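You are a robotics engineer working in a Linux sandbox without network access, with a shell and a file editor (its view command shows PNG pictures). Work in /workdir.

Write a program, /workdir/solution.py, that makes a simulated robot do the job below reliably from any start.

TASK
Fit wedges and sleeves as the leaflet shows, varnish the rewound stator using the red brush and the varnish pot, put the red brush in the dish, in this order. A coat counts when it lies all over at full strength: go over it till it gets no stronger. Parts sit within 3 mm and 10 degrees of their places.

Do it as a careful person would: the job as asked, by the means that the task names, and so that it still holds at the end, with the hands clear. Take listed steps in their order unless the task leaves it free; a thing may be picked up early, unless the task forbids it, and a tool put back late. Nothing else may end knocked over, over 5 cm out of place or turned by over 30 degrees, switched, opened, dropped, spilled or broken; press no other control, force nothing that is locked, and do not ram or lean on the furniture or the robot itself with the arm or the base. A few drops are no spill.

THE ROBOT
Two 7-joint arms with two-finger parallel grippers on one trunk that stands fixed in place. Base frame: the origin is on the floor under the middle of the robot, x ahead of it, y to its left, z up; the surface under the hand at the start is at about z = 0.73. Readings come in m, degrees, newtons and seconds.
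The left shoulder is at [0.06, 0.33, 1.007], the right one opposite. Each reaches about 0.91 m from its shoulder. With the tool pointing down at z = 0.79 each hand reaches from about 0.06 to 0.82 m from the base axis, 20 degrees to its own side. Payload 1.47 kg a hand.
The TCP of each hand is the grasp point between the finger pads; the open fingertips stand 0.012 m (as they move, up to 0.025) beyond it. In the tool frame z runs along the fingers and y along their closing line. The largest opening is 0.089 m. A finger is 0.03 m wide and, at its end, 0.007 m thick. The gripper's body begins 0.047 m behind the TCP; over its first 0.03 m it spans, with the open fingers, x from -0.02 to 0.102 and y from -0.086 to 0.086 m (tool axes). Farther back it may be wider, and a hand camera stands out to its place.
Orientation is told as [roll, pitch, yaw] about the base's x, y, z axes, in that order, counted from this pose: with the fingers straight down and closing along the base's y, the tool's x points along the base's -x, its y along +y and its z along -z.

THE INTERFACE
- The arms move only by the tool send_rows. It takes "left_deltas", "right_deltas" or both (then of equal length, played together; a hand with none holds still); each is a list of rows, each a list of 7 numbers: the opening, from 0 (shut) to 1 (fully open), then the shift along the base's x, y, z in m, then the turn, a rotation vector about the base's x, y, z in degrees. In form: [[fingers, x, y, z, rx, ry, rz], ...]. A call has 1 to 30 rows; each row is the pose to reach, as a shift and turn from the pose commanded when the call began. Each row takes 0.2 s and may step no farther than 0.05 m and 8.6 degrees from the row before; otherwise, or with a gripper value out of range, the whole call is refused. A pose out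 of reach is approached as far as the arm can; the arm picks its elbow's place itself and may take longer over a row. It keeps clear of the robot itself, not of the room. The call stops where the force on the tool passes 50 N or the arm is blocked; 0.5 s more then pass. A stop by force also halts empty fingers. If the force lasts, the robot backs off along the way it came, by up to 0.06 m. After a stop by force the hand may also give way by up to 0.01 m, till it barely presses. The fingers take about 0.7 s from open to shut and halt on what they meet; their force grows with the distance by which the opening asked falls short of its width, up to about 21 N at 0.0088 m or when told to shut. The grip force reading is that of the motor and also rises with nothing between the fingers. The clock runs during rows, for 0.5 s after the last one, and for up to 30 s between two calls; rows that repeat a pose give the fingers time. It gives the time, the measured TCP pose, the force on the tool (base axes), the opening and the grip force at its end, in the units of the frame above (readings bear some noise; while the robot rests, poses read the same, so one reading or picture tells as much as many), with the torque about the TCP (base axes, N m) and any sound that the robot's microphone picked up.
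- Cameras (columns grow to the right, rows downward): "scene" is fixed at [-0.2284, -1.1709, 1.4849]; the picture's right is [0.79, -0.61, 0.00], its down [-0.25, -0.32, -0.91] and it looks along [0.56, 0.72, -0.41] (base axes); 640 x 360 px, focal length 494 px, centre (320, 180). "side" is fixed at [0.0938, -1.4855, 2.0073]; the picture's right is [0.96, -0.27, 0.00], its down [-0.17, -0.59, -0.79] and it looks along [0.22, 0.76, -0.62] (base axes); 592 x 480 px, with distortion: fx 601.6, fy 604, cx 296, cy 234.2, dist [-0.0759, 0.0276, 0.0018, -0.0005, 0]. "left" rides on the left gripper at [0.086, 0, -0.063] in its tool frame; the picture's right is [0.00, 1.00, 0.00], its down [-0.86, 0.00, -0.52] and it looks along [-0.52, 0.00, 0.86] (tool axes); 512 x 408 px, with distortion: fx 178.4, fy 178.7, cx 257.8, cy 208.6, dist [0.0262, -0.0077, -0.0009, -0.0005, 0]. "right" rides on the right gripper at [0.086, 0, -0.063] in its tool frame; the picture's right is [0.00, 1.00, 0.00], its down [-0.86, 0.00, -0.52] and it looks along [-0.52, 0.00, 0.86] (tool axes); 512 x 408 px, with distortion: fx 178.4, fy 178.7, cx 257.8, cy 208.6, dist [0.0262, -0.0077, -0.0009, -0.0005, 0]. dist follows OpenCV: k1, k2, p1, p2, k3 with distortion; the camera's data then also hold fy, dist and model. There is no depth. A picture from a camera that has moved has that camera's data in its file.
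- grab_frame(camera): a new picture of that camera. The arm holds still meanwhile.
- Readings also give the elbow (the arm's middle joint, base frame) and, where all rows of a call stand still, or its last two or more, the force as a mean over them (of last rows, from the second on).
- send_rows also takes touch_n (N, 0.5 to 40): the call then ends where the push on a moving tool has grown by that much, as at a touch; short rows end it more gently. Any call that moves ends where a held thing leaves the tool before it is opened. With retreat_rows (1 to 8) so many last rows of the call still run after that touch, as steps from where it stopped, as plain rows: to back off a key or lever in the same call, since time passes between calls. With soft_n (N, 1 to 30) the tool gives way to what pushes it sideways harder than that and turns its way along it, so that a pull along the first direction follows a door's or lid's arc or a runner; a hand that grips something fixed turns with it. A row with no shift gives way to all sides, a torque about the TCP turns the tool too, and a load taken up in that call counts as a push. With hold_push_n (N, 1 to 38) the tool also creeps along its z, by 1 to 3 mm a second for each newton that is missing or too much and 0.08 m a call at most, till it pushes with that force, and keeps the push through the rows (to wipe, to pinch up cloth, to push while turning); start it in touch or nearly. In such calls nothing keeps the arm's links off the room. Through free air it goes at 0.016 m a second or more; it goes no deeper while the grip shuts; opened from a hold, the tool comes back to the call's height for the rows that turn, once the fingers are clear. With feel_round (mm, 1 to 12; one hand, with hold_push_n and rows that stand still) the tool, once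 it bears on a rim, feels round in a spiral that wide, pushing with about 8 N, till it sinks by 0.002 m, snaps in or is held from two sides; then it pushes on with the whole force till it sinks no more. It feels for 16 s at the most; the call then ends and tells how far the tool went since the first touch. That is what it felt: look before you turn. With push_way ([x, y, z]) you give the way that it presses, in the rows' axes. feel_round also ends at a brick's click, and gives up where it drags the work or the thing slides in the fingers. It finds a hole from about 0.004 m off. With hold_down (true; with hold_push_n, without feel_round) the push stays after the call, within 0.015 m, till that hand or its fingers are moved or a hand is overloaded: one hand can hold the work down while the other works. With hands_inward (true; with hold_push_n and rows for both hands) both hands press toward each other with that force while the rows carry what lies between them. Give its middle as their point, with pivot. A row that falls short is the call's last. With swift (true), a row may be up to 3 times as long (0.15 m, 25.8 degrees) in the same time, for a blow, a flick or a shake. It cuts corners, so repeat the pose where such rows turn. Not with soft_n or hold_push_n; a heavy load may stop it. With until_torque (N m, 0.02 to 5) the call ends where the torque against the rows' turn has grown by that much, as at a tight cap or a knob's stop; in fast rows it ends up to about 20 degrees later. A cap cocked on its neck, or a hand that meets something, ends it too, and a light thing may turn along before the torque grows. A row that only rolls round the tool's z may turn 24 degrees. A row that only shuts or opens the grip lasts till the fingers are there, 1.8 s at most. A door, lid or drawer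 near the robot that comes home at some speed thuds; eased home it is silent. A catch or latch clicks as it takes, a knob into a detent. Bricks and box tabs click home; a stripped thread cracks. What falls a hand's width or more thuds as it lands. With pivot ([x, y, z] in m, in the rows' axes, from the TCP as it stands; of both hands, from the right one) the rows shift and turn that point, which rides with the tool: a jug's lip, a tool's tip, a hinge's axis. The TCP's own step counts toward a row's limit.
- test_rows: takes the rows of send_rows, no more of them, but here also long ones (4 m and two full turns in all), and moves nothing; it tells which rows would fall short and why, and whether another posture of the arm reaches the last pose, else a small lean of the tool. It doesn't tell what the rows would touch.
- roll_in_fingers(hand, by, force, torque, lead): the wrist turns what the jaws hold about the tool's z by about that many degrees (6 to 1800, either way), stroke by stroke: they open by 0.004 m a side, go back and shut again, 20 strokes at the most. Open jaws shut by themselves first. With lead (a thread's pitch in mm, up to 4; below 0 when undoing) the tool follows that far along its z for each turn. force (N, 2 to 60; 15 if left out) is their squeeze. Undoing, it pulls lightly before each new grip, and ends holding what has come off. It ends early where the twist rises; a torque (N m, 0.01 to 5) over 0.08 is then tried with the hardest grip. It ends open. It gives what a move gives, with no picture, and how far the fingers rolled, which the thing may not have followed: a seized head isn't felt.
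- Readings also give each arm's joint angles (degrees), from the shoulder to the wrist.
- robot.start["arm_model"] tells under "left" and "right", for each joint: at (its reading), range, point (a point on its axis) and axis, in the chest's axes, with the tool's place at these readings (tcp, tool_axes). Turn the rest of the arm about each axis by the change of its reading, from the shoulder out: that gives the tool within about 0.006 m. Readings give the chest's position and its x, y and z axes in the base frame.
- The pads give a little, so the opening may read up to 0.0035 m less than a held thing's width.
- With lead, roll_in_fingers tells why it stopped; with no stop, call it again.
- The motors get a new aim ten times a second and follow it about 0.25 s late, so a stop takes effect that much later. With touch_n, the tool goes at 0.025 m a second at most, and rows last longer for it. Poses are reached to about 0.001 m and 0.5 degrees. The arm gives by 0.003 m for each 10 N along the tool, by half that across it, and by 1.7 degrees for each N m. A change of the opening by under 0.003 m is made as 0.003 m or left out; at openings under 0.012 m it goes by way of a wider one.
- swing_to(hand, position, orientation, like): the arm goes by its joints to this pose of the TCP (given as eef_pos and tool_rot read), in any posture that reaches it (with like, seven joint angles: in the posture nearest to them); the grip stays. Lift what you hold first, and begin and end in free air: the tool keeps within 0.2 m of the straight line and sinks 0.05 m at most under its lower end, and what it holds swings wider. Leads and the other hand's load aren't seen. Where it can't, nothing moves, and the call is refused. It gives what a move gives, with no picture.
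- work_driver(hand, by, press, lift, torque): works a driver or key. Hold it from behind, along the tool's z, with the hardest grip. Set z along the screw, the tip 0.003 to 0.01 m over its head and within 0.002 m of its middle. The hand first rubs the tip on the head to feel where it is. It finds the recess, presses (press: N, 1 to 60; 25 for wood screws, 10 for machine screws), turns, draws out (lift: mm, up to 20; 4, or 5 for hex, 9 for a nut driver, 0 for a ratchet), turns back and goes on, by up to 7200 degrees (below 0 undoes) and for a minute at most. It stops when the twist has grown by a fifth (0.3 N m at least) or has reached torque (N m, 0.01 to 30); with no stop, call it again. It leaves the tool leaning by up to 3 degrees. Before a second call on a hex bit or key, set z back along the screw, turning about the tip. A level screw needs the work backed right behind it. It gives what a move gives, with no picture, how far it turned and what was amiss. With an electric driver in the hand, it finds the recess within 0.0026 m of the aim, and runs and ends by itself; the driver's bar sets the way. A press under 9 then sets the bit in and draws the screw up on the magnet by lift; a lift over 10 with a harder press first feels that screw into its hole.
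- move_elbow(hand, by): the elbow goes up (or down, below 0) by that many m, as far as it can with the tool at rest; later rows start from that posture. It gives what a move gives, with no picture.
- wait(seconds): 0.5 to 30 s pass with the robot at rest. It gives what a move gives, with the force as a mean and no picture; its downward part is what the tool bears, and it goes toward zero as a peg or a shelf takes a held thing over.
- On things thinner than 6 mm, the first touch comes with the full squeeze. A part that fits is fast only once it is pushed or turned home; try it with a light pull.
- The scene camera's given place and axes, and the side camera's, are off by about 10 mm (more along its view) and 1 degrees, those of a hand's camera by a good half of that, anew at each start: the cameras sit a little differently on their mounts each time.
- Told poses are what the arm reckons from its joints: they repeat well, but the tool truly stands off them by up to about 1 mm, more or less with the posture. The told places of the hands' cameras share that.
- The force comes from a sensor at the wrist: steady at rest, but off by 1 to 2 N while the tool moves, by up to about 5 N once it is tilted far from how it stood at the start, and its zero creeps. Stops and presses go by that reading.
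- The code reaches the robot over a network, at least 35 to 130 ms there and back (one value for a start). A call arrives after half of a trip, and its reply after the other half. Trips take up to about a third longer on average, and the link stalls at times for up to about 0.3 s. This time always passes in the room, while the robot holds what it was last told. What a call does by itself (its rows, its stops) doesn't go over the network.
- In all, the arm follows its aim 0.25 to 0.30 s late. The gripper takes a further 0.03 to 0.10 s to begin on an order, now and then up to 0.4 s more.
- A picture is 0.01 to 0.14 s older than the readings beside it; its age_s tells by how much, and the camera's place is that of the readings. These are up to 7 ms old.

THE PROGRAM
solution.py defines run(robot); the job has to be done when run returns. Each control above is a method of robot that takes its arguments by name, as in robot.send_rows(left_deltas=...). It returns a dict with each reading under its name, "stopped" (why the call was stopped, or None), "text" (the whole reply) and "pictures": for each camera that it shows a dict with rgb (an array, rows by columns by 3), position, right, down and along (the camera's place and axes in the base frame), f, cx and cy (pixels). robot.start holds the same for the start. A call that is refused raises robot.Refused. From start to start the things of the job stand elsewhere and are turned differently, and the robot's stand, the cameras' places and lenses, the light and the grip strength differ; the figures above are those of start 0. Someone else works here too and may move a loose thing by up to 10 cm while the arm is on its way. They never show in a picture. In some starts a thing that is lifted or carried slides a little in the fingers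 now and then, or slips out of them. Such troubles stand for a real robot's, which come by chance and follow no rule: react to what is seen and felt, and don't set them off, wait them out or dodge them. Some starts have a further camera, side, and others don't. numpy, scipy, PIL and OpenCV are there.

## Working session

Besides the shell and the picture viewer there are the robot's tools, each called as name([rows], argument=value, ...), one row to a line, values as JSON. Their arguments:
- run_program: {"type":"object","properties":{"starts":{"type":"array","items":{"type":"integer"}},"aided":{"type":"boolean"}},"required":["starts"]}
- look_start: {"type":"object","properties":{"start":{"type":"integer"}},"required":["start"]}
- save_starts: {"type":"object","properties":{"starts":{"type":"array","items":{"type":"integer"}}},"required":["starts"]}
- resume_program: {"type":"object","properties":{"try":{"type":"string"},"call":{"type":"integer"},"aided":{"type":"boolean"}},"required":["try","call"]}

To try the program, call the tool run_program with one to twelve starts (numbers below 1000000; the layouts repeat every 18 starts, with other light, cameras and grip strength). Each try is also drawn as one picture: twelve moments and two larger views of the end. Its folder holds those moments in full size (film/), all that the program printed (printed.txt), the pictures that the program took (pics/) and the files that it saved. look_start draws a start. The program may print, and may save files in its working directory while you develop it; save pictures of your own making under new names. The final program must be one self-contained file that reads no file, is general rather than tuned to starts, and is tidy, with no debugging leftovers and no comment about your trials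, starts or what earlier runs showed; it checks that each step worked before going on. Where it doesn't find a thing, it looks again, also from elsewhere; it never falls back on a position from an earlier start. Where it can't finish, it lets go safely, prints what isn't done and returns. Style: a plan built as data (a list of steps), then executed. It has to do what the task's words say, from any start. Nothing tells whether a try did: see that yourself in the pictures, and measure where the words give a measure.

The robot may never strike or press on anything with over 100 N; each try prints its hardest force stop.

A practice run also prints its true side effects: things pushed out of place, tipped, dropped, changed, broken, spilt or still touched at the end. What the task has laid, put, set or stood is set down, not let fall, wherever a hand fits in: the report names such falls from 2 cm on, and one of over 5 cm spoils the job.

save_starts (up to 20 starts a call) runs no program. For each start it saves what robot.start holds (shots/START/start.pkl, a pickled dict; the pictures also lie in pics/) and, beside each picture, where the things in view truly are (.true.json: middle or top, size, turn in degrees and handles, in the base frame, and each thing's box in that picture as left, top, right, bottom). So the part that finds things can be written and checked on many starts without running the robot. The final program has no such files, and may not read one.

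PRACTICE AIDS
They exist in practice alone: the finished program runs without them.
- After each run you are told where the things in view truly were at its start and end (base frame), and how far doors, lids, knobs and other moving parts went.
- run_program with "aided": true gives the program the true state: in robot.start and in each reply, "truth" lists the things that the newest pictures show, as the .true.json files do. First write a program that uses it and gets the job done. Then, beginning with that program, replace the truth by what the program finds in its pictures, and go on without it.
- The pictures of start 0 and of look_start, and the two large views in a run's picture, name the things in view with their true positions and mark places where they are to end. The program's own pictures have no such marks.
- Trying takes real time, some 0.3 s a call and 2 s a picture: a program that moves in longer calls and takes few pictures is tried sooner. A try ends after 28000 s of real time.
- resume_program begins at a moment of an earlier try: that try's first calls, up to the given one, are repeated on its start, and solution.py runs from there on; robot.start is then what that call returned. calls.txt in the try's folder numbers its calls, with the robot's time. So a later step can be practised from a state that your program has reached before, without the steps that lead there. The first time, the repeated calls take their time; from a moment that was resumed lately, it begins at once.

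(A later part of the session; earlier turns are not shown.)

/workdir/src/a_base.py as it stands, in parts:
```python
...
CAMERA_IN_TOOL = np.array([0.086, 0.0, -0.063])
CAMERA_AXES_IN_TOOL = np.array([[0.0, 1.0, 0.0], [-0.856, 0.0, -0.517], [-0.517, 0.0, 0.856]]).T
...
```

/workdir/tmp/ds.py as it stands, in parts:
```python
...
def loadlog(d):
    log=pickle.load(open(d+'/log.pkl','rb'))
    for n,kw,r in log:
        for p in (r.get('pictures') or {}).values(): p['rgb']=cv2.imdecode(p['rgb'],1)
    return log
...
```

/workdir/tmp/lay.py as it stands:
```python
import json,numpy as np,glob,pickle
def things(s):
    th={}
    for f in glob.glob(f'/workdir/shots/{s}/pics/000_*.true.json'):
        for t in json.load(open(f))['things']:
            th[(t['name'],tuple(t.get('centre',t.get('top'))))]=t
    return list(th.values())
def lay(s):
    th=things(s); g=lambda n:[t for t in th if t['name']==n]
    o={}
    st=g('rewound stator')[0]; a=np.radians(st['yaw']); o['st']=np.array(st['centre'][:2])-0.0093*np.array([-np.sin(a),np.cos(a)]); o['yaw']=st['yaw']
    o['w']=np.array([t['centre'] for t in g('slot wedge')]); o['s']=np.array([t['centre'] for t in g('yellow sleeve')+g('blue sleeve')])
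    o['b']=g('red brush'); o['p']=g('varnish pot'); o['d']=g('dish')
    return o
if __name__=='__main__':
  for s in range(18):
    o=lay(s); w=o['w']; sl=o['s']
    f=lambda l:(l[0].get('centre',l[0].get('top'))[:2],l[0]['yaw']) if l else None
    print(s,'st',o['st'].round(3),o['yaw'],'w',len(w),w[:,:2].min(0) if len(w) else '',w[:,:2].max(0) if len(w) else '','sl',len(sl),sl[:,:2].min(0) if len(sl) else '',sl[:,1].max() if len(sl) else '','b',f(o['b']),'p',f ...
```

```bash
cd /workdir; ls; ls tmp; ls runs | tail -30; cat tmp/lib.py
```

```text
__pycache__
b.sh
pics
runs
shots
solution.py
src
start0
tmp
a0.png
a1.png
a10.png
a2.png
a3.png
a4.png
a5.png
a6.png
a7.png
a8.png
a9.png
b0.py
b1.py
b10.py
b2.py
b3.py
b4.py
b5.py
b6.py
b7.py
b8.py
b9.py
ba0.py
base.py
c1.py
c2.py
c3.py
c4.py
c5.py
cal.pkl
cam.py
ds.py
he0.npy
jl.py
k1.py
k2.py
k3.py
k4.py
k5.py
lay.py
lib.py
m1.py
m2.py
m3.py
ov0.png
ov1.png
overview.py
pv.py
tr.py
v.png
v1.py
v10.py
v2.png
v2.py
v3.py
v4.py
v5.py
v6.py
v7.py
v8.py
v9.py
016_start12
016_start13
016_start16
016_start17
016_start2
016_start3
016_start5
016_start6
016_start7
016_start8
016_start9
017_start0
018_start0
019_start0
020_start0
021_start11
021_start13
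021_start16
021_start17
021_start2
021_start3
021_start5
021_start9
022_start23
022_start29
024_start0
024_start16
024_start3
025_start0
025_start16
import sys,glob,time
from ds import *
from lay import lay
import os
for f in sorted(glob.glob('/workdir/src/[a-w]_*.py')): exec(compile(open(f).read(),f,'exec'))
def views(d):
    s=shots(d); col={}
    for side in ('left','right'):
        col[side]=table_colour_in([View(p,np.zeros(6),0,np.ones(3)) for k,p in s.items() if k.startswith(side[0]+'s')])
    return {k:View(p,np.zeros(6),0,col[p['side']]) for k,p in s.items()}
num=lambda d:int(d.split('start')[1])
ODD=set(range(1,18,2))
import pickle
def calviews(d):
    V=views(d); cal=pickle.load(open('/workdir/tmp/cal.pkl','rb')); n=num(d)
    for k,v in V.items(): v.remount(cal[n,k[0].upper()][0])
    return V,Stator(*cal[n,'L'][1]),Stator(*cal[n,'R'][1])
GOOD=[d for d in DIRS if num(d)!=16]
def runviews(d):
    """all pictures of a run as Views (left arm calibrated from its first 7)"""
    log=loadlog(d); P=[]; last=None
    for i,(n,kw,r) in enumerate(log):
        if 'left_eef_pos' in r: last=r
        if n=='grab_frame': P.append(dict(r['pictures'][kw['camera']],reading=last,side=kw['camera'],call=i,mark=kw.get('_mark','')))
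    L=[p for p in P if p['side']=='left']
    col=table_colour_in([View(p,np.zeros(6),0,np.ones(3)) for p in L[:2]])
    V=[View(p,np.zeros(6),p['reading']['left_finger_gap'],col) for p in L]
    m,st=calibrate(V[2:7],spot_coils(V[:2]),ODD)
    for v,p in zip(V,L): v.remount(m); v.p=p
    return V,st,log
class FR:
    start={'stopped':None,**{s+k:v for s in('left','right') for k,v in {'_tool_rot':[0,0,0],'_eef_pos':[.3,0,1.2],'_force':[0,0,0],'_finger_gap':0}.items()}}
def marks(d):
    """[(mark, View)] of a run, with mounts and colours taken from its log"""
    log=loadlog(d); out=[]; last=None; mounts={'left':np.zeros(6),'right':np.zeros(6)}; st=None
    import re
    for l in open(d+'/log.txt'):
        m=re.match(r'\d+ stator (\w+) \[(.*?)\] (\S+) \[(.*?)\]',l)
        if m:
            mounts[m[1]]=np.array(m[4].split(),float)/1000
            if m[1]=='left' : st=Stator(np.array(m[2].split(),float),float(m[3]))
    P=[]
    for i,(n,kw,r) in enumerate(log):
        if 'left_eef_pos' in r: last=r
        if n=='grab_frame': P.append(dict(r['pictures'][kw['camera']],reading=last,side=kw['camera'],call=i,mark=kw.get('_mark','')))
    col={s:table_colour_in([View(p,np.zeros(6),0,np.ones(3)) for p in [q for q in P if q['side']==s][:2]]) for s in {p['side'] for p in P}}
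    for p in P:
        v=View(p,mounts[p['side']],p['reading'][p['side']+'_finger_gap'],col[p['side']]); v.p=p; s=p['side']; r=p['reading']
        v.hand=(np.array(r[s+'_eef_pos']),Rotation.from_euler('xyz',r[s+'_tool_rot'],degrees=True).as_matrix()*[-1,1,-1])
        out.append((p['mark'],v))
    return out,st,log
```

View /workdir/start0/pics/000_side.png

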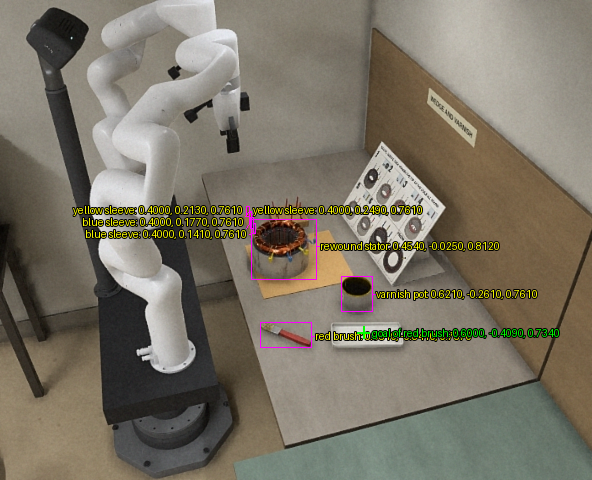

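```bash
cd /workdir; ls runs/025_start0 runs/025_start0/film; cat runs/025_start0/log.txt | cut -c1-260; cat runs/022_start29/log.txt | cut -c1-200 | head -80; cat tmp/ds.py tmp/lay.py
```

```text
runs/025_start0:
calls.txt
film
film.png
log.pkl
log.txt
pics
printed.txt
solution.py

runs/025_start0/film:
00_0s.png
01_22s.png
02_57s.png
03_81s.png
04_105s.png
05_131s.png
06_185s.png
07_229s.png
08_287s.png
09_355s.png
10_490s.png
11_546s.png
28 stator left [ 0.4517 -0.0165  0.8197] 197.9 [4.1 3.4 2.  0.5 0.4 0.6] [14, 18, 15, 18, 17]
42 spot dish 0.76 (array([ 0.598, -0.404,  0.744]), 166)
42 spot brush 0.76 (array([ 0.385, -0.34 ,  0.741]), 136)
42 spot pot 0.92 (array([ 0.619, -0.261,  0.792]), 0)
58 stator right [ 0.4504 -0.0153  0.8214] 197.7 [ 1.7  0.7 -9.   3.7 -6.2 -2.1] [15, 18, 17, 18, 13]
61 measure pot 0.71 (array([ 0.6206, -0.261 ,  0.792 ]), np.float64(0.0))
63 measure dish 0.83 (array([ 0.6043, -0.4079,  0.744 ]), np.float64(163.8))
75 measure brush 0.8 (array([ 0.3782, -0.337 ,  0.741 ]), np.float64(134.4))
78 grip -10 0.018
81 held along -5.1 side 2.5 y -1.1 tilt 0 expect -0
81 upright [ 0.59 72.01 80.  ]
89 upright [ 0.59 72.01 80.  ]
98 dipped along -3.3 side 2.2 y -0.2 tilt 90 expect 90
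99 upright [ 0.6  96.94 80.  ]
118 touch 12 -3.5 -1.2 [-0.2 -2.1  1.6]
128 strokes 3.4/-0.1 3.0/-0.2 2.5/-0.4 2.9/-0.1 2.6/-0.1 3.0/-0.3 2.9/-0.4 3.1/-0.3 2.9/-0.4 2.4/-0.3 [ 0.9  0.3 -0.3]
131 painted along 0.2 side 1.4 y 0.5 tilt 89 expect 90
131 upright [ 0.58 77.01 80.  ]
142 upright [ 0.58 77.01 80.  ]
151 dipped along 0.5 side 1.0 y -0.3 tilt 89 expect 90
152 upright [ 0.6  96.94 80.  ]
167 touch 8 0.1 -1.7 [ 0.6 -2.3 -0.1]
203 strokes 3.2/-0.5 3.2/-0.3 3.0/-0.4 0.4/-0.3 2.9/-0.3 3.6/-0.4 3.3/-0.5 0.5/-0.3 3.2/-0.5 3.6/-0.4 0.5/-0.4 3.5/-0.4 2.8/-0.4 2.8/-0.5 0.7/-0.3 3.7/-0.6 1.1/-0.5 3.4/-0.5 3.0/-0.5 0.9/-0.7 2.9/-0.4 3.0/-0.3 3.1/-0.7 0.9/-0.5 2.9/-0.8 3.0/-0.8 3.5/-0.6 0.5/-
206 painted along 0.1 side 0.7 y 0.2 tilt 88 expect 90
206 upright [ 0.58 77.01 80.  ]
217 upright [ 0.58 77.01 80.  ]
226 dipped along -0.5 side -0.1 y 0.1 tilt 88 expect 90
227 upright [ 0.6  96.19 80.  ]
243 touch 9 -0.4 -1.2 [ 0.2 -2.5  1.3]
261 strokes 3.6/-0.2 2.8/-0.3 2.8/-0.3 3.2/-0.5 2.6/-0.6 2.7/-0.6 3.0/-0.6 2.7/-0.5 2.7/-0.5 3.0/-0.7 2.9/-0.5 2.3/-0.8 2.6/-0.7 2.9/-0.6 2.6/-0.8 0.1/-0.7 2.3/-0.9 2.5/-0.8 [-1.5  0.7 -0.8]
264 painted along -0.6 side -0.8 y 0.0 tilt 86 expect 90
264 upright [ 0.58 77.01 80.  ]
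274 upright [ 0.58 77.01 80.  ]
283 dipped along 0.0 side -1.9 y -0.5 tilt 86 expect 90
284 upright [ 0.6  91.76 80.  ]
300 touch 9 -0.4 -1.6 [-0.3 -2.2  1.3]
318 strokes 3.0/-0.3 3.3/-0.2 3.0/-0.3 2.3/-0.4 2.8/-0.4 3.3/-0.3 2.4/-0.2 2.6/-0.4 2.6/-0.2 2.9/-0.4 3.0/-0.3 3.2/-0.3 0.5/-0.2 -0.1/-1.2 0.1/-1.9 0.5/-2.0 2.4/-2.0 2.7/-1.9 [-0.2  1.5 -1.9]
321 painted along -1.3 side -1.6 y 0.5 tilt 85 expect 90
321 upright [ 0.58 77.01 80.  ]
332 lay 0.58
345 laid -6 [ 0.  -0.1  2.1] along -2.5 side -0.9 y -0.1 tilt 0 expect 4
27 stator [0.7238 0.0181 0.8188] 193.6 [-4.  -1.1  4.5 -2.7 -6.7 -3. ] [13, 18, 18, 18, 12]
36 rods wedge [0.37, 0.36, 0.28, 0.27, 0.26, 0.22, 0.17, 0.16, 0.14]
36 --- wedge 0 score 0.48
48 refit (18, array([-0.33,  0.01, -0.01]), 0.07)
50 refit (18, array([-0.29,  0.36, -0.  ]), 0.12)
51 tip wedge 0.006 10 [-1.1  1.1 -0.2] true centre off [-0.4  0.8  0.2] tilt 0
56 err [-0.2  0.2  0.6] 41 true centre off [ 0.5 -0.4  0.4] tilt 0
63 --- wedge 2 score 0.36
76 refit (18, array([ 0.52, -0.05, -0.02]), 0.08)
78 refit (18, array([-0.9 , -2.18, -0.13]), 0.08)
79 tip wedge 0.003 10 [-2.6  1.5 -0.5] true centre off [-1.6  0.7  0.6] tilt 1
83 err [0.2 0.3 0.2] -7 true centre off [ 1.3 -0.7  0.4] tilt 1
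84 touch -0.9 [ 0.2 -0.1  1.1]
88 refit (18, array([1.13, 2.58, 0.4 ]), 0.13)
90 refit (18, array([-0.99, -1.3 , -0.36]), 0.09)
91 tip wedge 0.003 10 [-0.  -0.4 -0. ] true centre off [ 0.5 -1.1  0.9] tilt 0
95 err [ 0.4 -0.1  0.3] -7 true centre off [ 1.3 -0.4  0.3] tilt 0
102 --- wedge 4 score 0.22
116 refit (14, array([ 0.42, -0.15, -0.02]), 0.17)
118 refit (15, array([-1.1 , -0.23,  0.12]), 0.18)
119 tip wedge 0.003 30 [-2.   1.3 -1.2] true centre off [-0.8  0.7 -0.1] tilt 0
126 err [0.2 0.  0.2] 32 true centre off [ 0.5 -0.6  0.5] tilt 1
133 --- wedge 6 score 0.01
144 refit (16, array([ 0.31, -0.37,  0.04]), 0.12)
146 refit (18, array([ 0.04,  0.12, -0.06]), 0.11)
147 tip wedge 0.006 20 [-0.   0.8 -0. ] true centre off [ 0.8  0.2 -0.1] tilt 0
154 err [-0.2  0.4  0.2] -20 true centre off [0.7 0.4 0.3] tilt 0
161 --- wedge 8 score 0.02
176 refit (17, array([-1.05, -1.93, -0.14]), 0.12)
178 refit (18, array([0.26, 2.6 , 0.09]), 0.09)
179 tip wedge 0.006 20 [-1.4  1.  -0.5] true centre off [0.1 0.6 0. ] tilt 1
185 err [ 0.2 -0.2  0.5] 18 true centre off [ 2.  -0.8  1. ] tilt 1
192 --- wedge 10 score 0.22
204 refit (14, array([ 1.25, -1.09, -0.03]), 0.2)
206 refit (13, array([-0.09, -0.39, -0.05]), 0.14)
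207 tip wedge 0.003 30 [-1.   1.5 -0.6] true centre off [ 0.3  0.6 -0. ] tilt 0
212 err [ 0.1 -0.3 -0.2] -34 true centre off [ 0.8 -0.8  1.1] tilt 0
213 touch -0.6 [ 0.9 -0.6  0.9]
218 refit (13, array([0.41, 0.13, 0.08]), 0.31)
220 refit (17, array([-0.35,  0.3 , -0.09]), 0.29)
221 tip wedge 0.003 30 [-0.4 -0.1 -0.2] true centre off [ 1.2 -0.9  0.6] tilt 0
229 err [-0.3 -1.1  0.3] -35 true centre off [ 0.6 -0.9  1.1] tilt 1
230 touch -0.6 [ 1.1 -0.6  0.8]
235 refit (14, array([0.25, 0.01, 0.11]), 0.22)
237 refit (14, array([-0.19, -0.86, -0.01]), 0.26)
238 tip wedge 0.003 30 [-0.1  0.1 -0. ] true centre off [ 1.4 -1.4  1. ] tilt 0
243 err [-0.1  0.3 -0.3] -34 true centre off [ 1.6 -1.1  1.1] tilt 0
244 touch -1.6 [ 1.2 -0.7  0.7]
249 refit (14, array([ 0.97,  0.9 , -0.02]), 0.23)
251 refit (13, array([-1.77, -2.32, -0.16]), 0.11)
252 tip wedge 0.003 30 [-0.   0.3 -0. ] true centre off [ 1.3 -1.1  1.1] tilt 1
257 err [ 0.5 -0.1  0.3] -34 true centre off [ 1.4 -1.2  0.9] tilt 1
258 touch 0.2 [ 1.2 -0.7  0.9]
263 refit (13, array([0.94, 1.23, 0.16]), 0.2)
265 refit (16, array([-0.07,  0.63, -0.01]), 0.25)
266 tip wedge 0.003 30 [ 0.2 -0.3  0.1] true centre off [ 1.4 -1.5  0.6] tilt 1
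271 err [-0.2 -0.2 -0.3] -35 true centre off [ 1.  -1.3  1.3] tilt 1
272 touch -0.7 [ 1.2 -0.6  0.9]
277 refit (13, array([ 0.28,  0.22, -0.08]), 0.31)
279 refit (16, array([-0.26, -0.07,  0.04]), 0.24)
280 tip wedge 0.003 30 [-0.5 -0.2 -0.3] true centre off [ 0.8 -1.1  0.2] tilt 1
286 err [ 0.2 -0.3  0.4] -34 true centre off [ 1.2 -0.8  0.8] tilt 1
287 touch 0.6 [ 0.8 -1.  -0.1]
291 --- wedge 12 score 0.29
Traceback (most recent call last):
  File "solution.py", line 944, in run
    try: _run(REC)
         ~~~~^^^^^
  File "solution.py", line 914, in run
    for i in range(9): F.fit(WEDGE,slots[i:])
                       ~~~~~^^^^^^^^^^^^^^^^^
  File "solution.py", line 902, in fit
    self.take(self.choose([self.seat(kind, number) for number in numbers]))
    ~~~~~~~~~^^^^^^^^^^^^^^^^^^^^^^^^^^^^^^^^^^^^^^^^^^^^^^^^^^^^^^^^^^^^^^
  File "solution.py", line 832, in take
    raise PartAstray(f"the {hold.kind.name} is not where it was")
<run_path>.PartAstray: the wedge is not where it was
import pickle,cv2,numpy as np,glob
def loadlog(d):
    log=pickle.load(open(d+'/log.pkl','rb'))
    for n,kw,r in log:
        for p in (r.get('pictures') or {}).values(): p['rgb']=cv2.imdecode(p['rgb'],1)
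    return log
def shots(d):
    o={}; last=None
    for n,kw,r in loadlog(d):
        if 'left_eef_pos' in r: last=r
        if '_mark' in kw: o[kw['_mark']]=dict(r['pictures'][kw['camera']],reading=last,side=kw['camera'])
    return o
def truth(d):
    th=pickle.load(open(d+'/truth.pkl','rb')); o={}
    for t in th: o.setdefault(t['name'],[]).append(t)
    return o
def show(ims,cols,name='/workdir/tmp/v.png'):
    h=max(i.shape[0] for i in ims); w=max(i.shape[1] for i in ims)
    ims=[np.pad(np.clip(i if i.ndim==3 else np.dstack([i]*3),0,255),((0,h-i.shape[0]),(0,w-i.shape[1]),(0,0))) for i in ims]
    while len(ims)%cols: ims.append(np.zeros_like(ims[0]))
    cv2.imwrite(name,np.vstack([np.hstack(ims[i:i+cols]) for i in range(0,len(ims),cols)])[...,::-1].astype('uint8'))
def label(im,t):
    im=np.ascontiguousarray(np.clip(im,0,255).astype('uint8')); 
    if im.ndim==2: im=np.dstack([im]*3).copy()
    cv2.putText(im,str(t),(3,16),0,0.55,(0,255,0),1); return im
def alltruth(d):
    th={}
    for n,kw,r in pickle.load(open(d+'/log.pkl','rb')):
        for t in r.get('truth',[]): th.setdefault(t['name'],{})[tuple(t.get('centre',t.get('top')))]=t
    return {k:list(v.values()) for k,v in th.items()}
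DIRS=sorted(glob.glob('/workdir/runs/01[56]_*'),key=lambda d:int(d.split('start')[1]))
import json,numpy as np,glob,pickle
def things(s):
    th={}
    for f in glob.glob(f'/workdir/shots/{s}/pics/000_*.true.json'):
        for t in json.load(open(f))['things']:
            th[(t['name'],tuple(t.get('centre',t.get('top'))))]=t
    return list(th.values())
def lay(s):
    th=things(s); g=lambda n:[t for t in th if t['name']==n]
    o={}
    st=g('rewound stator')[0]; a=np.radians(st['yaw']); o['st']=np.array(st['centre'][:2])-0.0093*np.array([-np.sin(a),np.cos(a)]); o['yaw']=st['yaw']
    o['w']=np.array([t['centre'] for t in g('slot wedge')]); o['s']=np.array([t['centre'] for t in g('yellow sleeve')+g('blue sleeve')])
    o['b']=g('red brush'); o['p']=g('varnish pot'); o['d']=g('dish')
    return o
if __name__=='__main__':
  for s in range(18):
    o=lay(s); w=o['w']; sl=o['s']
    f=lambda l:(l[0].get('centre',l[0].get('top'))[:2],l[0]['yaw']) if l else None
    print(s,'st',o['st'].round(3),o['yaw'],'w',len(w),w[:,:2].min(0) if len(w) else '',w[:,:2].max(0) if len(w) else '','sl',len(sl),sl[:,:2].min(0) if len(sl) else '',sl[:,1].max() if len(sl) else '','b',f(o['b']),'p',f(o['p']),'d',f(o['d']))
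```

```bash
cd /workdir/tmp; cat > e1.py <<'E'
from lib import *
d=sys.argv[1]
log=loadlog(d); last=None
for i,(n,kw,r) in enumerate(log):
    if n=='grab_frame':
        s=kw['camera']; p=r['pictures'][s]
        pos=np.array(last[s+'_eef_pos']); ax=Rotation.from_euler('xyz',last[s+'_tool_rot'],degrees=True).as_matrix()*[-1,1,-1]
        A=np.array([p['right'],p['down'],p['along']]).T
        if i<300: print(i,lastn,kw.get('_mark',''),((np.array(p['position'])-pos)@ax*1000-CAMERA_IN_TOOL*1000).round(1),Rotation.from_matrix((ax@CAMERA_AXES_IN_TOOL).T@A).as_rotvec(degrees=True).round(2),p.get('age_s'))
    if 'left_eef_pos' in r: last=r; lastn=n
print([k for k in r if k!='pictures'])
print([ [k for k in r] for n,kw,r in log if n=='grab_frame'][0], [list(r['pictures'][kw['camera']]) for n,kw,r in log if n=='grab_frame'][0])
E
python e1.py ../runs/022_start29 | head -70
```

```text
9 swing_to  [-0.2 -0.5  0.2] [0.02 0.02 0.07] 0.1
12 swing_to  [ 0.6 -0.4 -0.1] [-0.02  0.09  0.04] 0.094
15 swing_to  [ 0.1 -0.1  0.3] [0.02 0.09 0.04] 0.105
18 swing_to  [ 0.2 -0.6 -0.5] [-0.01  0.    0.  ] 0.096
21 swing_to  [ 0.7  0.4 -0.7] [-0.02  0.03  0.01] 0.105
24 swing_to  [ 0.5  0.3 -0. ] [-0.1  -0.05 -0.  ] 0.089
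27 swing_to  [ 0.6  0.6 -0.3] [-0.03 -0.06 -0.05] 0.101
30 swing_to  [ 0.4  0.3 -0.5] [-0.02 -0.04 -0.02] 0.098
33 swing_to  [ 0.6  0.1 -0.2] [-0.05 -0.02 -0.03] 0.109
36 swing_to  [ 0.6 -0.4 -0.5] [0.02 0.05 0.05] 0.112
41 send_rows pre_41 [ 0.7  0.1 -0.8] [-0.07 -0.06 -0.  ] 0.096
48 swing_to sight_48 [ 0.6  0.6 -0.2] [-0.11 -0.04  0.02] 0.087
50 swing_to sight_50 [0.4 0.2 0. ] [-0.08 -0.02  0.01] 0.088
63 swing_to after_63 [ 0.6  0.6 -0.8] [-0.06 -0.05  0.  ] 0.094
69 send_rows pre_69 [ 0.5 -0.4 -0.9] [-0.    0.02  0.03] 0.092
76 swing_to sight_76 [ 0.8  0.2 -0.5] [-0.08  0.02  0.04] 0.088
78 swing_to sight_78 [ 0.9  1.6 -0.4] [ 0.07 -0.01  0.15] 0.086
88 swing_to sight_88 [ 0.5 -0.3 -0.1] [-0.01  0.12 -0.26] 0.084
90 swing_to sight_90 [ 1.2  0.9 -0.4] [-0.09 -0.01  0.16] 0.098
102 swing_to after_102 [ 0.8 -0.6 -0.5] [-0.05  0.01 -0.01] 0.106
107 send_rows pre_107 [ 0.6 -0.8 -0.5] [-0.05  0.02 -0.02] 0.106
116 swing_to sight_116 [ 1.   0.1 -0.1] [-0.07  0.03  0.07] 0.101
118 swing_to sight_118 [0.5 0.3 0. ] [-0.08 -0.01  0.01] 0.099
133 swing_to after_133 [0.9 0.2 0.3] [-0.14 -0.05 -0.02] 0.087
138 send_rows pre_138 [ 0.7  0.4 -0.5] [-0.09  0.01 -0.01] 0.09
144 swing_to sight_144 [ 0.8 -0.3  0.1] [-0.1   0.1  -0.01] 0.093
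146 swing_to sight_146 [ 0.6 -0.3 -0.5] [-0.09  0.07 -0.05] 0.107
161 swing_to after_161 [ 0.8  0.1 -0.6] [-0.05  0.05  0.04] 0.094
166 send_rows pre_166 [ 1.   0.5 -0.3] [-0.05  0.03  0.06] 0.107
176 swing_to sight_176 [ 0.   1.5 -0.3] [-0.04 -0.07 -0.04] 0.114
178 swing_to sight_178 [0.2 0.2 0.1] [-0.09 -0.02  0.02] 0.105
192 swing_to after_192 [0.6 0.  0. ] [-0.14  0.    0.03] 0.115
197 send_rows pre_197 [ 0.5 -0.7 -0.6] [-0.04  0.08  0.04] 0.114
204 swing_to sight_204 [ 0.9 -0.  -0.3] [-0.04  0.04  0.04] 0.087
206 swing_to sight_206 [ 1.1 -0.2  0.1] [-0.09  0.05 -0.01] 0.101
218 swing_to sight_218 [ 0.6 -0.5 -0.2] [-0.05  0.06  0.02] 0.108
220 swing_to sight_220 [ 0.6 -0.  -0.2] [-0.03  0.07 -0.01] 0.092
235 swing_to sight_235 [ 0.9 -0.1 -0.1] [-0.05  0.07  0.02] 0.085
237 swing_to sight_237 [ 1.1 -0.  -0.1] [-0.05  0.02  0.02] 0.11
249 swing_to sight_249 [ 1.  -0.5 -0.5] [-0.03  0.06  0.03] 0.1
251 swing_to sight_251 [ 1.4  0.6 -0. ] [0.01 0.07 0.06] 0.111
263 swing_to sight_263 [ 1.1 -0.2 -0.1] [-0.    0.01 -0.03] 0.095
265 swing_to sight_265 [ 0.8  0.2 -0.4] [-0.06  0.02  0.04] 0.11
277 swing_to sight_277 [ 0.7 -0.4 -0.1] [-0.05  0.06  0.01] 0.09
279 swing_to sight_279 [ 0.7 -0.1 -0.2] [-0.07  0.06  0.  ] 0.111
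291 swing_to after_291 [ 0.6 -0.1  0.1] [-0.08  0.02 -0.06] 0.113
295 send_rows pre_295 [ 0.6 -0.4 -0.6] [ 0.01  0.04 -0.01] 0.103
['stopped', 'text', 'taken', 'truth']
['stopped', 'text', 'taken', 'truth', 'pictures'] ['position', 'right', 'down', 'along', 'f', 'cx', 'cy', 'fy', 'dist', 'model', 'age_s', 'rgb']
```

```bash
cd /workdir/tmp; cat > e2.py <<'E'
from lib import *
d=sys.argv[1]
log=loadlog(d)
th={}
for n,kw,r in log:
    for t in r.get('truth',[]): th.setdefault(t['name'],[]).append(t)
for k,v in th.items(): print(k,v[0],v[-1])
E
python e2.py ../runs/022_start29 | cut -c1-700; cat ../runs/022_start29/printed.txt | tail -30 | cut -c1-300; sed -n 1,12p ../runs/022_start23/log.txt
```

```text
yellow sleeve {'name': 'yellow sleeve', 'centre': [0.55, 0.249, 0.761], 'size': [0.008, 0.008, 0.042], 'yaw': -90.0, 'tilt': 0, 'foot_top_z': [0.74, 0.782]} {'name': 'yellow sleeve', 'centre': [0.55, 0.213, 0.761], 'size': [0.008, 0.008, 0.042], 'yaw': -90.0, 'tilt': 0, 'foot_top_z': [0.74, 0.782]}
blue sleeve {'name': 'blue sleeve', 'centre': [0.55, 0.177, 0.761], 'size': [0.008, 0.008, 0.042], 'yaw': -90.0, 'tilt': 0, 'foot_top_z': [0.74, 0.782]} {'name': 'blue sleeve', 'centre': [0.55, 0.141, 0.761], 'size': [0.008, 0.008, 0.042], 'yaw': -90.0, 'tilt': 0, 'foot_top_z': [0.74, 0.782]}
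red brush {'name': 'red brush', 'centre': [0.511, -0.349, 0.737], 'size': [0.156, 0.026, 0.015], 'yaw': 117.0, 'tilt': 0, 'foot_top_z': [0.73, 0.745]} {'name': 'red brush', 'centre': [0.511, -0.349, 0.737], 'size': [0.156, 0.026, 0.015], 'yaw': 117.0, 'tilt': 0, 'foot_top_z': [0.73, 0.745]}
rewound stator {'name': 'rewound stator', 'centre': [0.725, 0.008, 0.812], 'size': [0.186, 0.205, 0.158], 'yaw': -167.0, 'tilt': 0, 'foot_top_z': [0.733, 0.891]} {'name': 'rewound stator', 'centre': [0.725, 0.008, 0.812], 'size': [0.186, 0.205, 0.158], 'yaw': -167.0, 'tilt': 0, 'foot_top_z': [0.733, 0.891]}
varnish pot {'name': 'varnish pot', 'centre': [0.638, -0.295, 0.761], 'size': [0.09, 0.09, 0.062], 'yaw': -66.0, 'tilt': 0, 'foot_top_z': [0.73, 0.792]} {'name': 'varnish pot', 'centre': [0.638, -0.295, 0.761], 'size': [0.09, 0.09, 0.062], 'yaw': -66.0, 'tilt': 0, 'foot_top_z': [0.73, 0.792]}
dish {'name': 'dish', 'top': [0.674, -0.43, 0.734], 'size': [0.076, 0.19], 'yaw': -90.0} {'name': 'dish', 'top': [0.674, -0.43, 0.734], 'size': [0.076, 0.19], 'yaw': -90.0}
drip sheet {'name': 'drip sheet', 'centre': [0.655, -0.04, 0.732], 'size': [0.27, 0.3, 0.004], 'yaw': -90.0, 'tilt': 0, 'foot_top_z': [0.73, 0.733]} {'name': 'drip sheet', 'centre': [0.655, -0.04, 0.732], 'size': [0.27, 0.3, 0.004], 'yaw': -90.0, 'tilt': 0, 'foot_top_z': [0.73, 0.733]}
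slot wedge {'name': 'slot wedge', 'centre': [0.642, 0.231, 0.768], 'size': [0.003, 0.006, 0.064], 'yaw': 0.0, 'tilt': 6, 'foot_top_z': [0.736, 0.8]} {'name': 'slot wedge', 'centre': [0.728, 0.159, 0.768], 'size': [0.003, 0.006, 0.064], 'yaw': 1.0, 'tilt': 6, 'foot_top_z': [0.736, 0.8]}
leaflet {'name': 'leaflet', 'centre': [1.005, 0.017, 0.863], 'size': [0.42, 0.193, 0.265], 'yaw': -92.0, 'tilt': 0, 'foot_top_z': [0.73, 0.995]} {'name': 'leaflet', 'centre': [1.005, 0.017, 0.863], 'size': [0.42, 0.193, 0.265], 'yaw': -92.0, 'tilt': 0, 'foot_top_z': [0.73, 0.995]}
CRASH <run_path>.PartAstray: the wedge is not where it was
27 stator [ 0.6201 -0.0344  0.8199] 106.0 [-2.1 -2.6 -8.8  3.6  3.1  1.1] [17, 18, 17, 18, 17]
37 rods wedge [0.46, 0.43, 0.43, 0.42, 0.42, 0.35, 0.34, 0.31, 0.27]
37 --- wedge 0 score 0.38
49 refit (18, array([-0.45,  0.06, -0.03]), 0.06)
51 refit (17, array([-0.07, -0.27, -0.01]), 0.06)
52 tip wedge 0.006 0 [-0.  -0.2 -0. ] true centre off [-0.9  0.   0.8] tilt 1
56 err [0.3 0.1 0.5] -44 true centre off [-0.8 -0.4  0.5] tilt 1
63 --- wedge 2 score 0.38
74 refit (18, array([0.09, 0.04, 0.09]), 0.07)
76 refit (17, array([ 0.25, -0.35, -0.07]), 0.07)
77 tip wedge 0.006 0 [-0.5  0.4  0. ] true centre off [-0.3 -0.1  0.2] tilt 1
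82 err [ 0.2 -0.3  0.6] -1 true centre off [ 0.6 -0.4 -0.5] tilt 1
```

```bash
cd /workdir/tmp; cat > e3.py <<'E'
from lib import *
d=sys.argv[1]
log=loadlog(d)
errs=[int(l.split()[0]) for l in open(d+'/log.txt') if ' err ' in l]
for i in errs:
    r=log[i][2]
    while 'truth' not in r or 'left_eef_pos' not in r: i+=1; r=log[i][2]
    pos=np.array(r['left_eef_pos']); 
    w=[t for t in r['truth'] if t['name']=='slot wedge']
    t=max(w,key=lambda t:t['centre'][2])
    print(i,pos,r['left_tool_rot'],t['centre'],t['yaw'],t['tilt'],t['size'],t['foot_top_z'])
seen={}
for n,kw,r in log:
    for t in r.get('truth',[]):
        if t['name']=='slot wedge' and abs(t['centre'][2]-.795)<.002: seen[tuple(t['centre'])]=t['yaw']
print(seen)
E
python e3.py ../runs/022_start29 | cut -c1-300
```

```text
56 [0.6649 0.0058 0.9003] [0.0, 10.0, -166.4] [0.673, 0.007, 0.858] 13.0 0 [0.003, 0.006, 0.064] [0.826, 0.89]
83 [ 0.6875 -0.0205  0.9012] [-0.3, 10.1, 143.5] [0.694, -0.026, 0.858] 53.0 1 [0.003, 0.006, 0.064] [0.826, 0.89]
95 [ 0.6878 -0.0193  0.9011] [0.2, 10.1, 143.4] [0.694, -0.025, 0.858] 53.0 0 [0.003, 0.006, 0.064] [0.826, 0.89]
126 [ 0.7135 -0.0334  0.8964] [-0.6, 29.9, -177.0] [0.728, -0.033, 0.858] 93.0 1 [0.003, 0.006, 0.064] [0.826, 0.89]
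154 [ 0.7511 -0.0092  0.8987] [-0.2, 19.8, 133.6] [0.76, -0.02, 0.858] -46.0 0 [0.003, 0.006, 0.064] [0.826, 0.89]
185 [0.7635 0.0148 0.8992] [0.1, 20.1, 173.5] [0.777, 0.013, 0.858] -6.0 1 [0.003, 0.006, 0.064] [0.826, 0.89]
212 [0.7599 0.0597 0.8956] [-0.3, 30.1, 123.6] [0.769, 0.045, 0.857] 34.0 0 [0.003, 0.006, 0.064] [0.825, 0.889]
229 [0.7606 0.059  0.8959] [0.3, 29.7, 123.8] [0.769, 0.045, 0.857] 33.0 1 [0.003, 0.006, 0.064] [0.825, 0.89]
243 [0.7597 0.0608 0.8952] [0.0, 30.2, 123.7] [0.769, 0.046, 0.857] 34.0 0 [0.003, 0.006, 0.064] [0.825, 0.889]
257 [0.7609 0.0563 0.8972] [-0.3, 30.0, 123.9] [0.77, 0.042, 0.859] 34.0 1 [0.003, 0.006, 0.064] [0.827, 0.891]
271 [0.7618 0.0604 0.8957] [0.1, 30.0, 123.8] [0.771, 0.046, 0.857] 34.0 1 [0.003, 0.006, 0.064] [0.825, 0.889]
286 [0.7594 0.0578 0.8962] [-0.3, 29.9, 123.5] [0.768, 0.044, 0.858] 34.0 1 [0.003, 0.006, 0.064] [0.826, 0.89]
{(0.673, 0.006, 0.795): 13.0, (0.692, -0.024, 0.795): 53.0, (0.726, -0.034, 0.795): 93.0, (0.758, -0.021, 0.795): -49.0, (0.774, 0.011, 0.795): -4.0}
```

```bash
cd /workdir/tmp; cat c2.py; cat c5.py; python c2.py ../runs/025_start16 brush held overpot dipped hover painted overdish laid
```

```text
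from lib import *
ims=[]
d=sys.argv[1]; M,st,log=marks(d); seen=set()
for m,v in M:
    k=m.split('_')[0]
    if k in sys.argv[2:] and k not in seen: seen.add(k); ims.append(label(v.p['rgb'],m))
show(ims,3,'/workdir/tmp/v2.png')
from lib import *
for d in sorted(glob.glob('/workdir/runs/02[45]*')):
    M,st,log=marks(d)
    for m,v in M:
        if m.split('_')[0] in('held','dipped','painted'):
            dat=log[v.p['call']+1][1].get('_data')
            if not dat: continue
            t=dat[0]['true']; pos,ax=v.hand
            lean=np.degrees(np.arctan2(ax[2,0],-ax[2,2])); hl=lean+90-t['tilt']
            c=(t['centre']-pos)@ax; cam=(v.position-pos)@ax
            ang=np.arange(15,75,.1); dirs=np.stack([-np.sin(np.radians(ang)),0*ang,np.cos(np.radians(ang))],-1)
            pts=cam*[1,0,1]+dirs[:,None]*0.13+np.linspace(-.002,.002,5)[:,None]*[0,1,0]
            red=v.sample(tint(v,'red'),pos+pts@ax.T).mean(1)
            ins=np.flatnonzero(red>0.3)
            if len(ins)==0: print(m,'none'); continue
            dn=np.array([-np.sin(np.radians(hl)),0,np.cos(np.radians(hl))]); up=np.array([-dn[2],0,dn[0]])
            A=lambda p: np.degrees(np.arctan2(-(p-cam)[0],(p-cam)[2]))
            print(d[-8:],m,f'hl {hl:.0f}',(c*1000).round(1),'seen',ang[ins[[0,-1]]].round(1),len(ins),f'model {A(c-.078*dn+0.0*up):.1f} {A(c+.021*dn+.006*up):.1f}',red[ins].mean().round(2),red[ins].min().round(2))
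```

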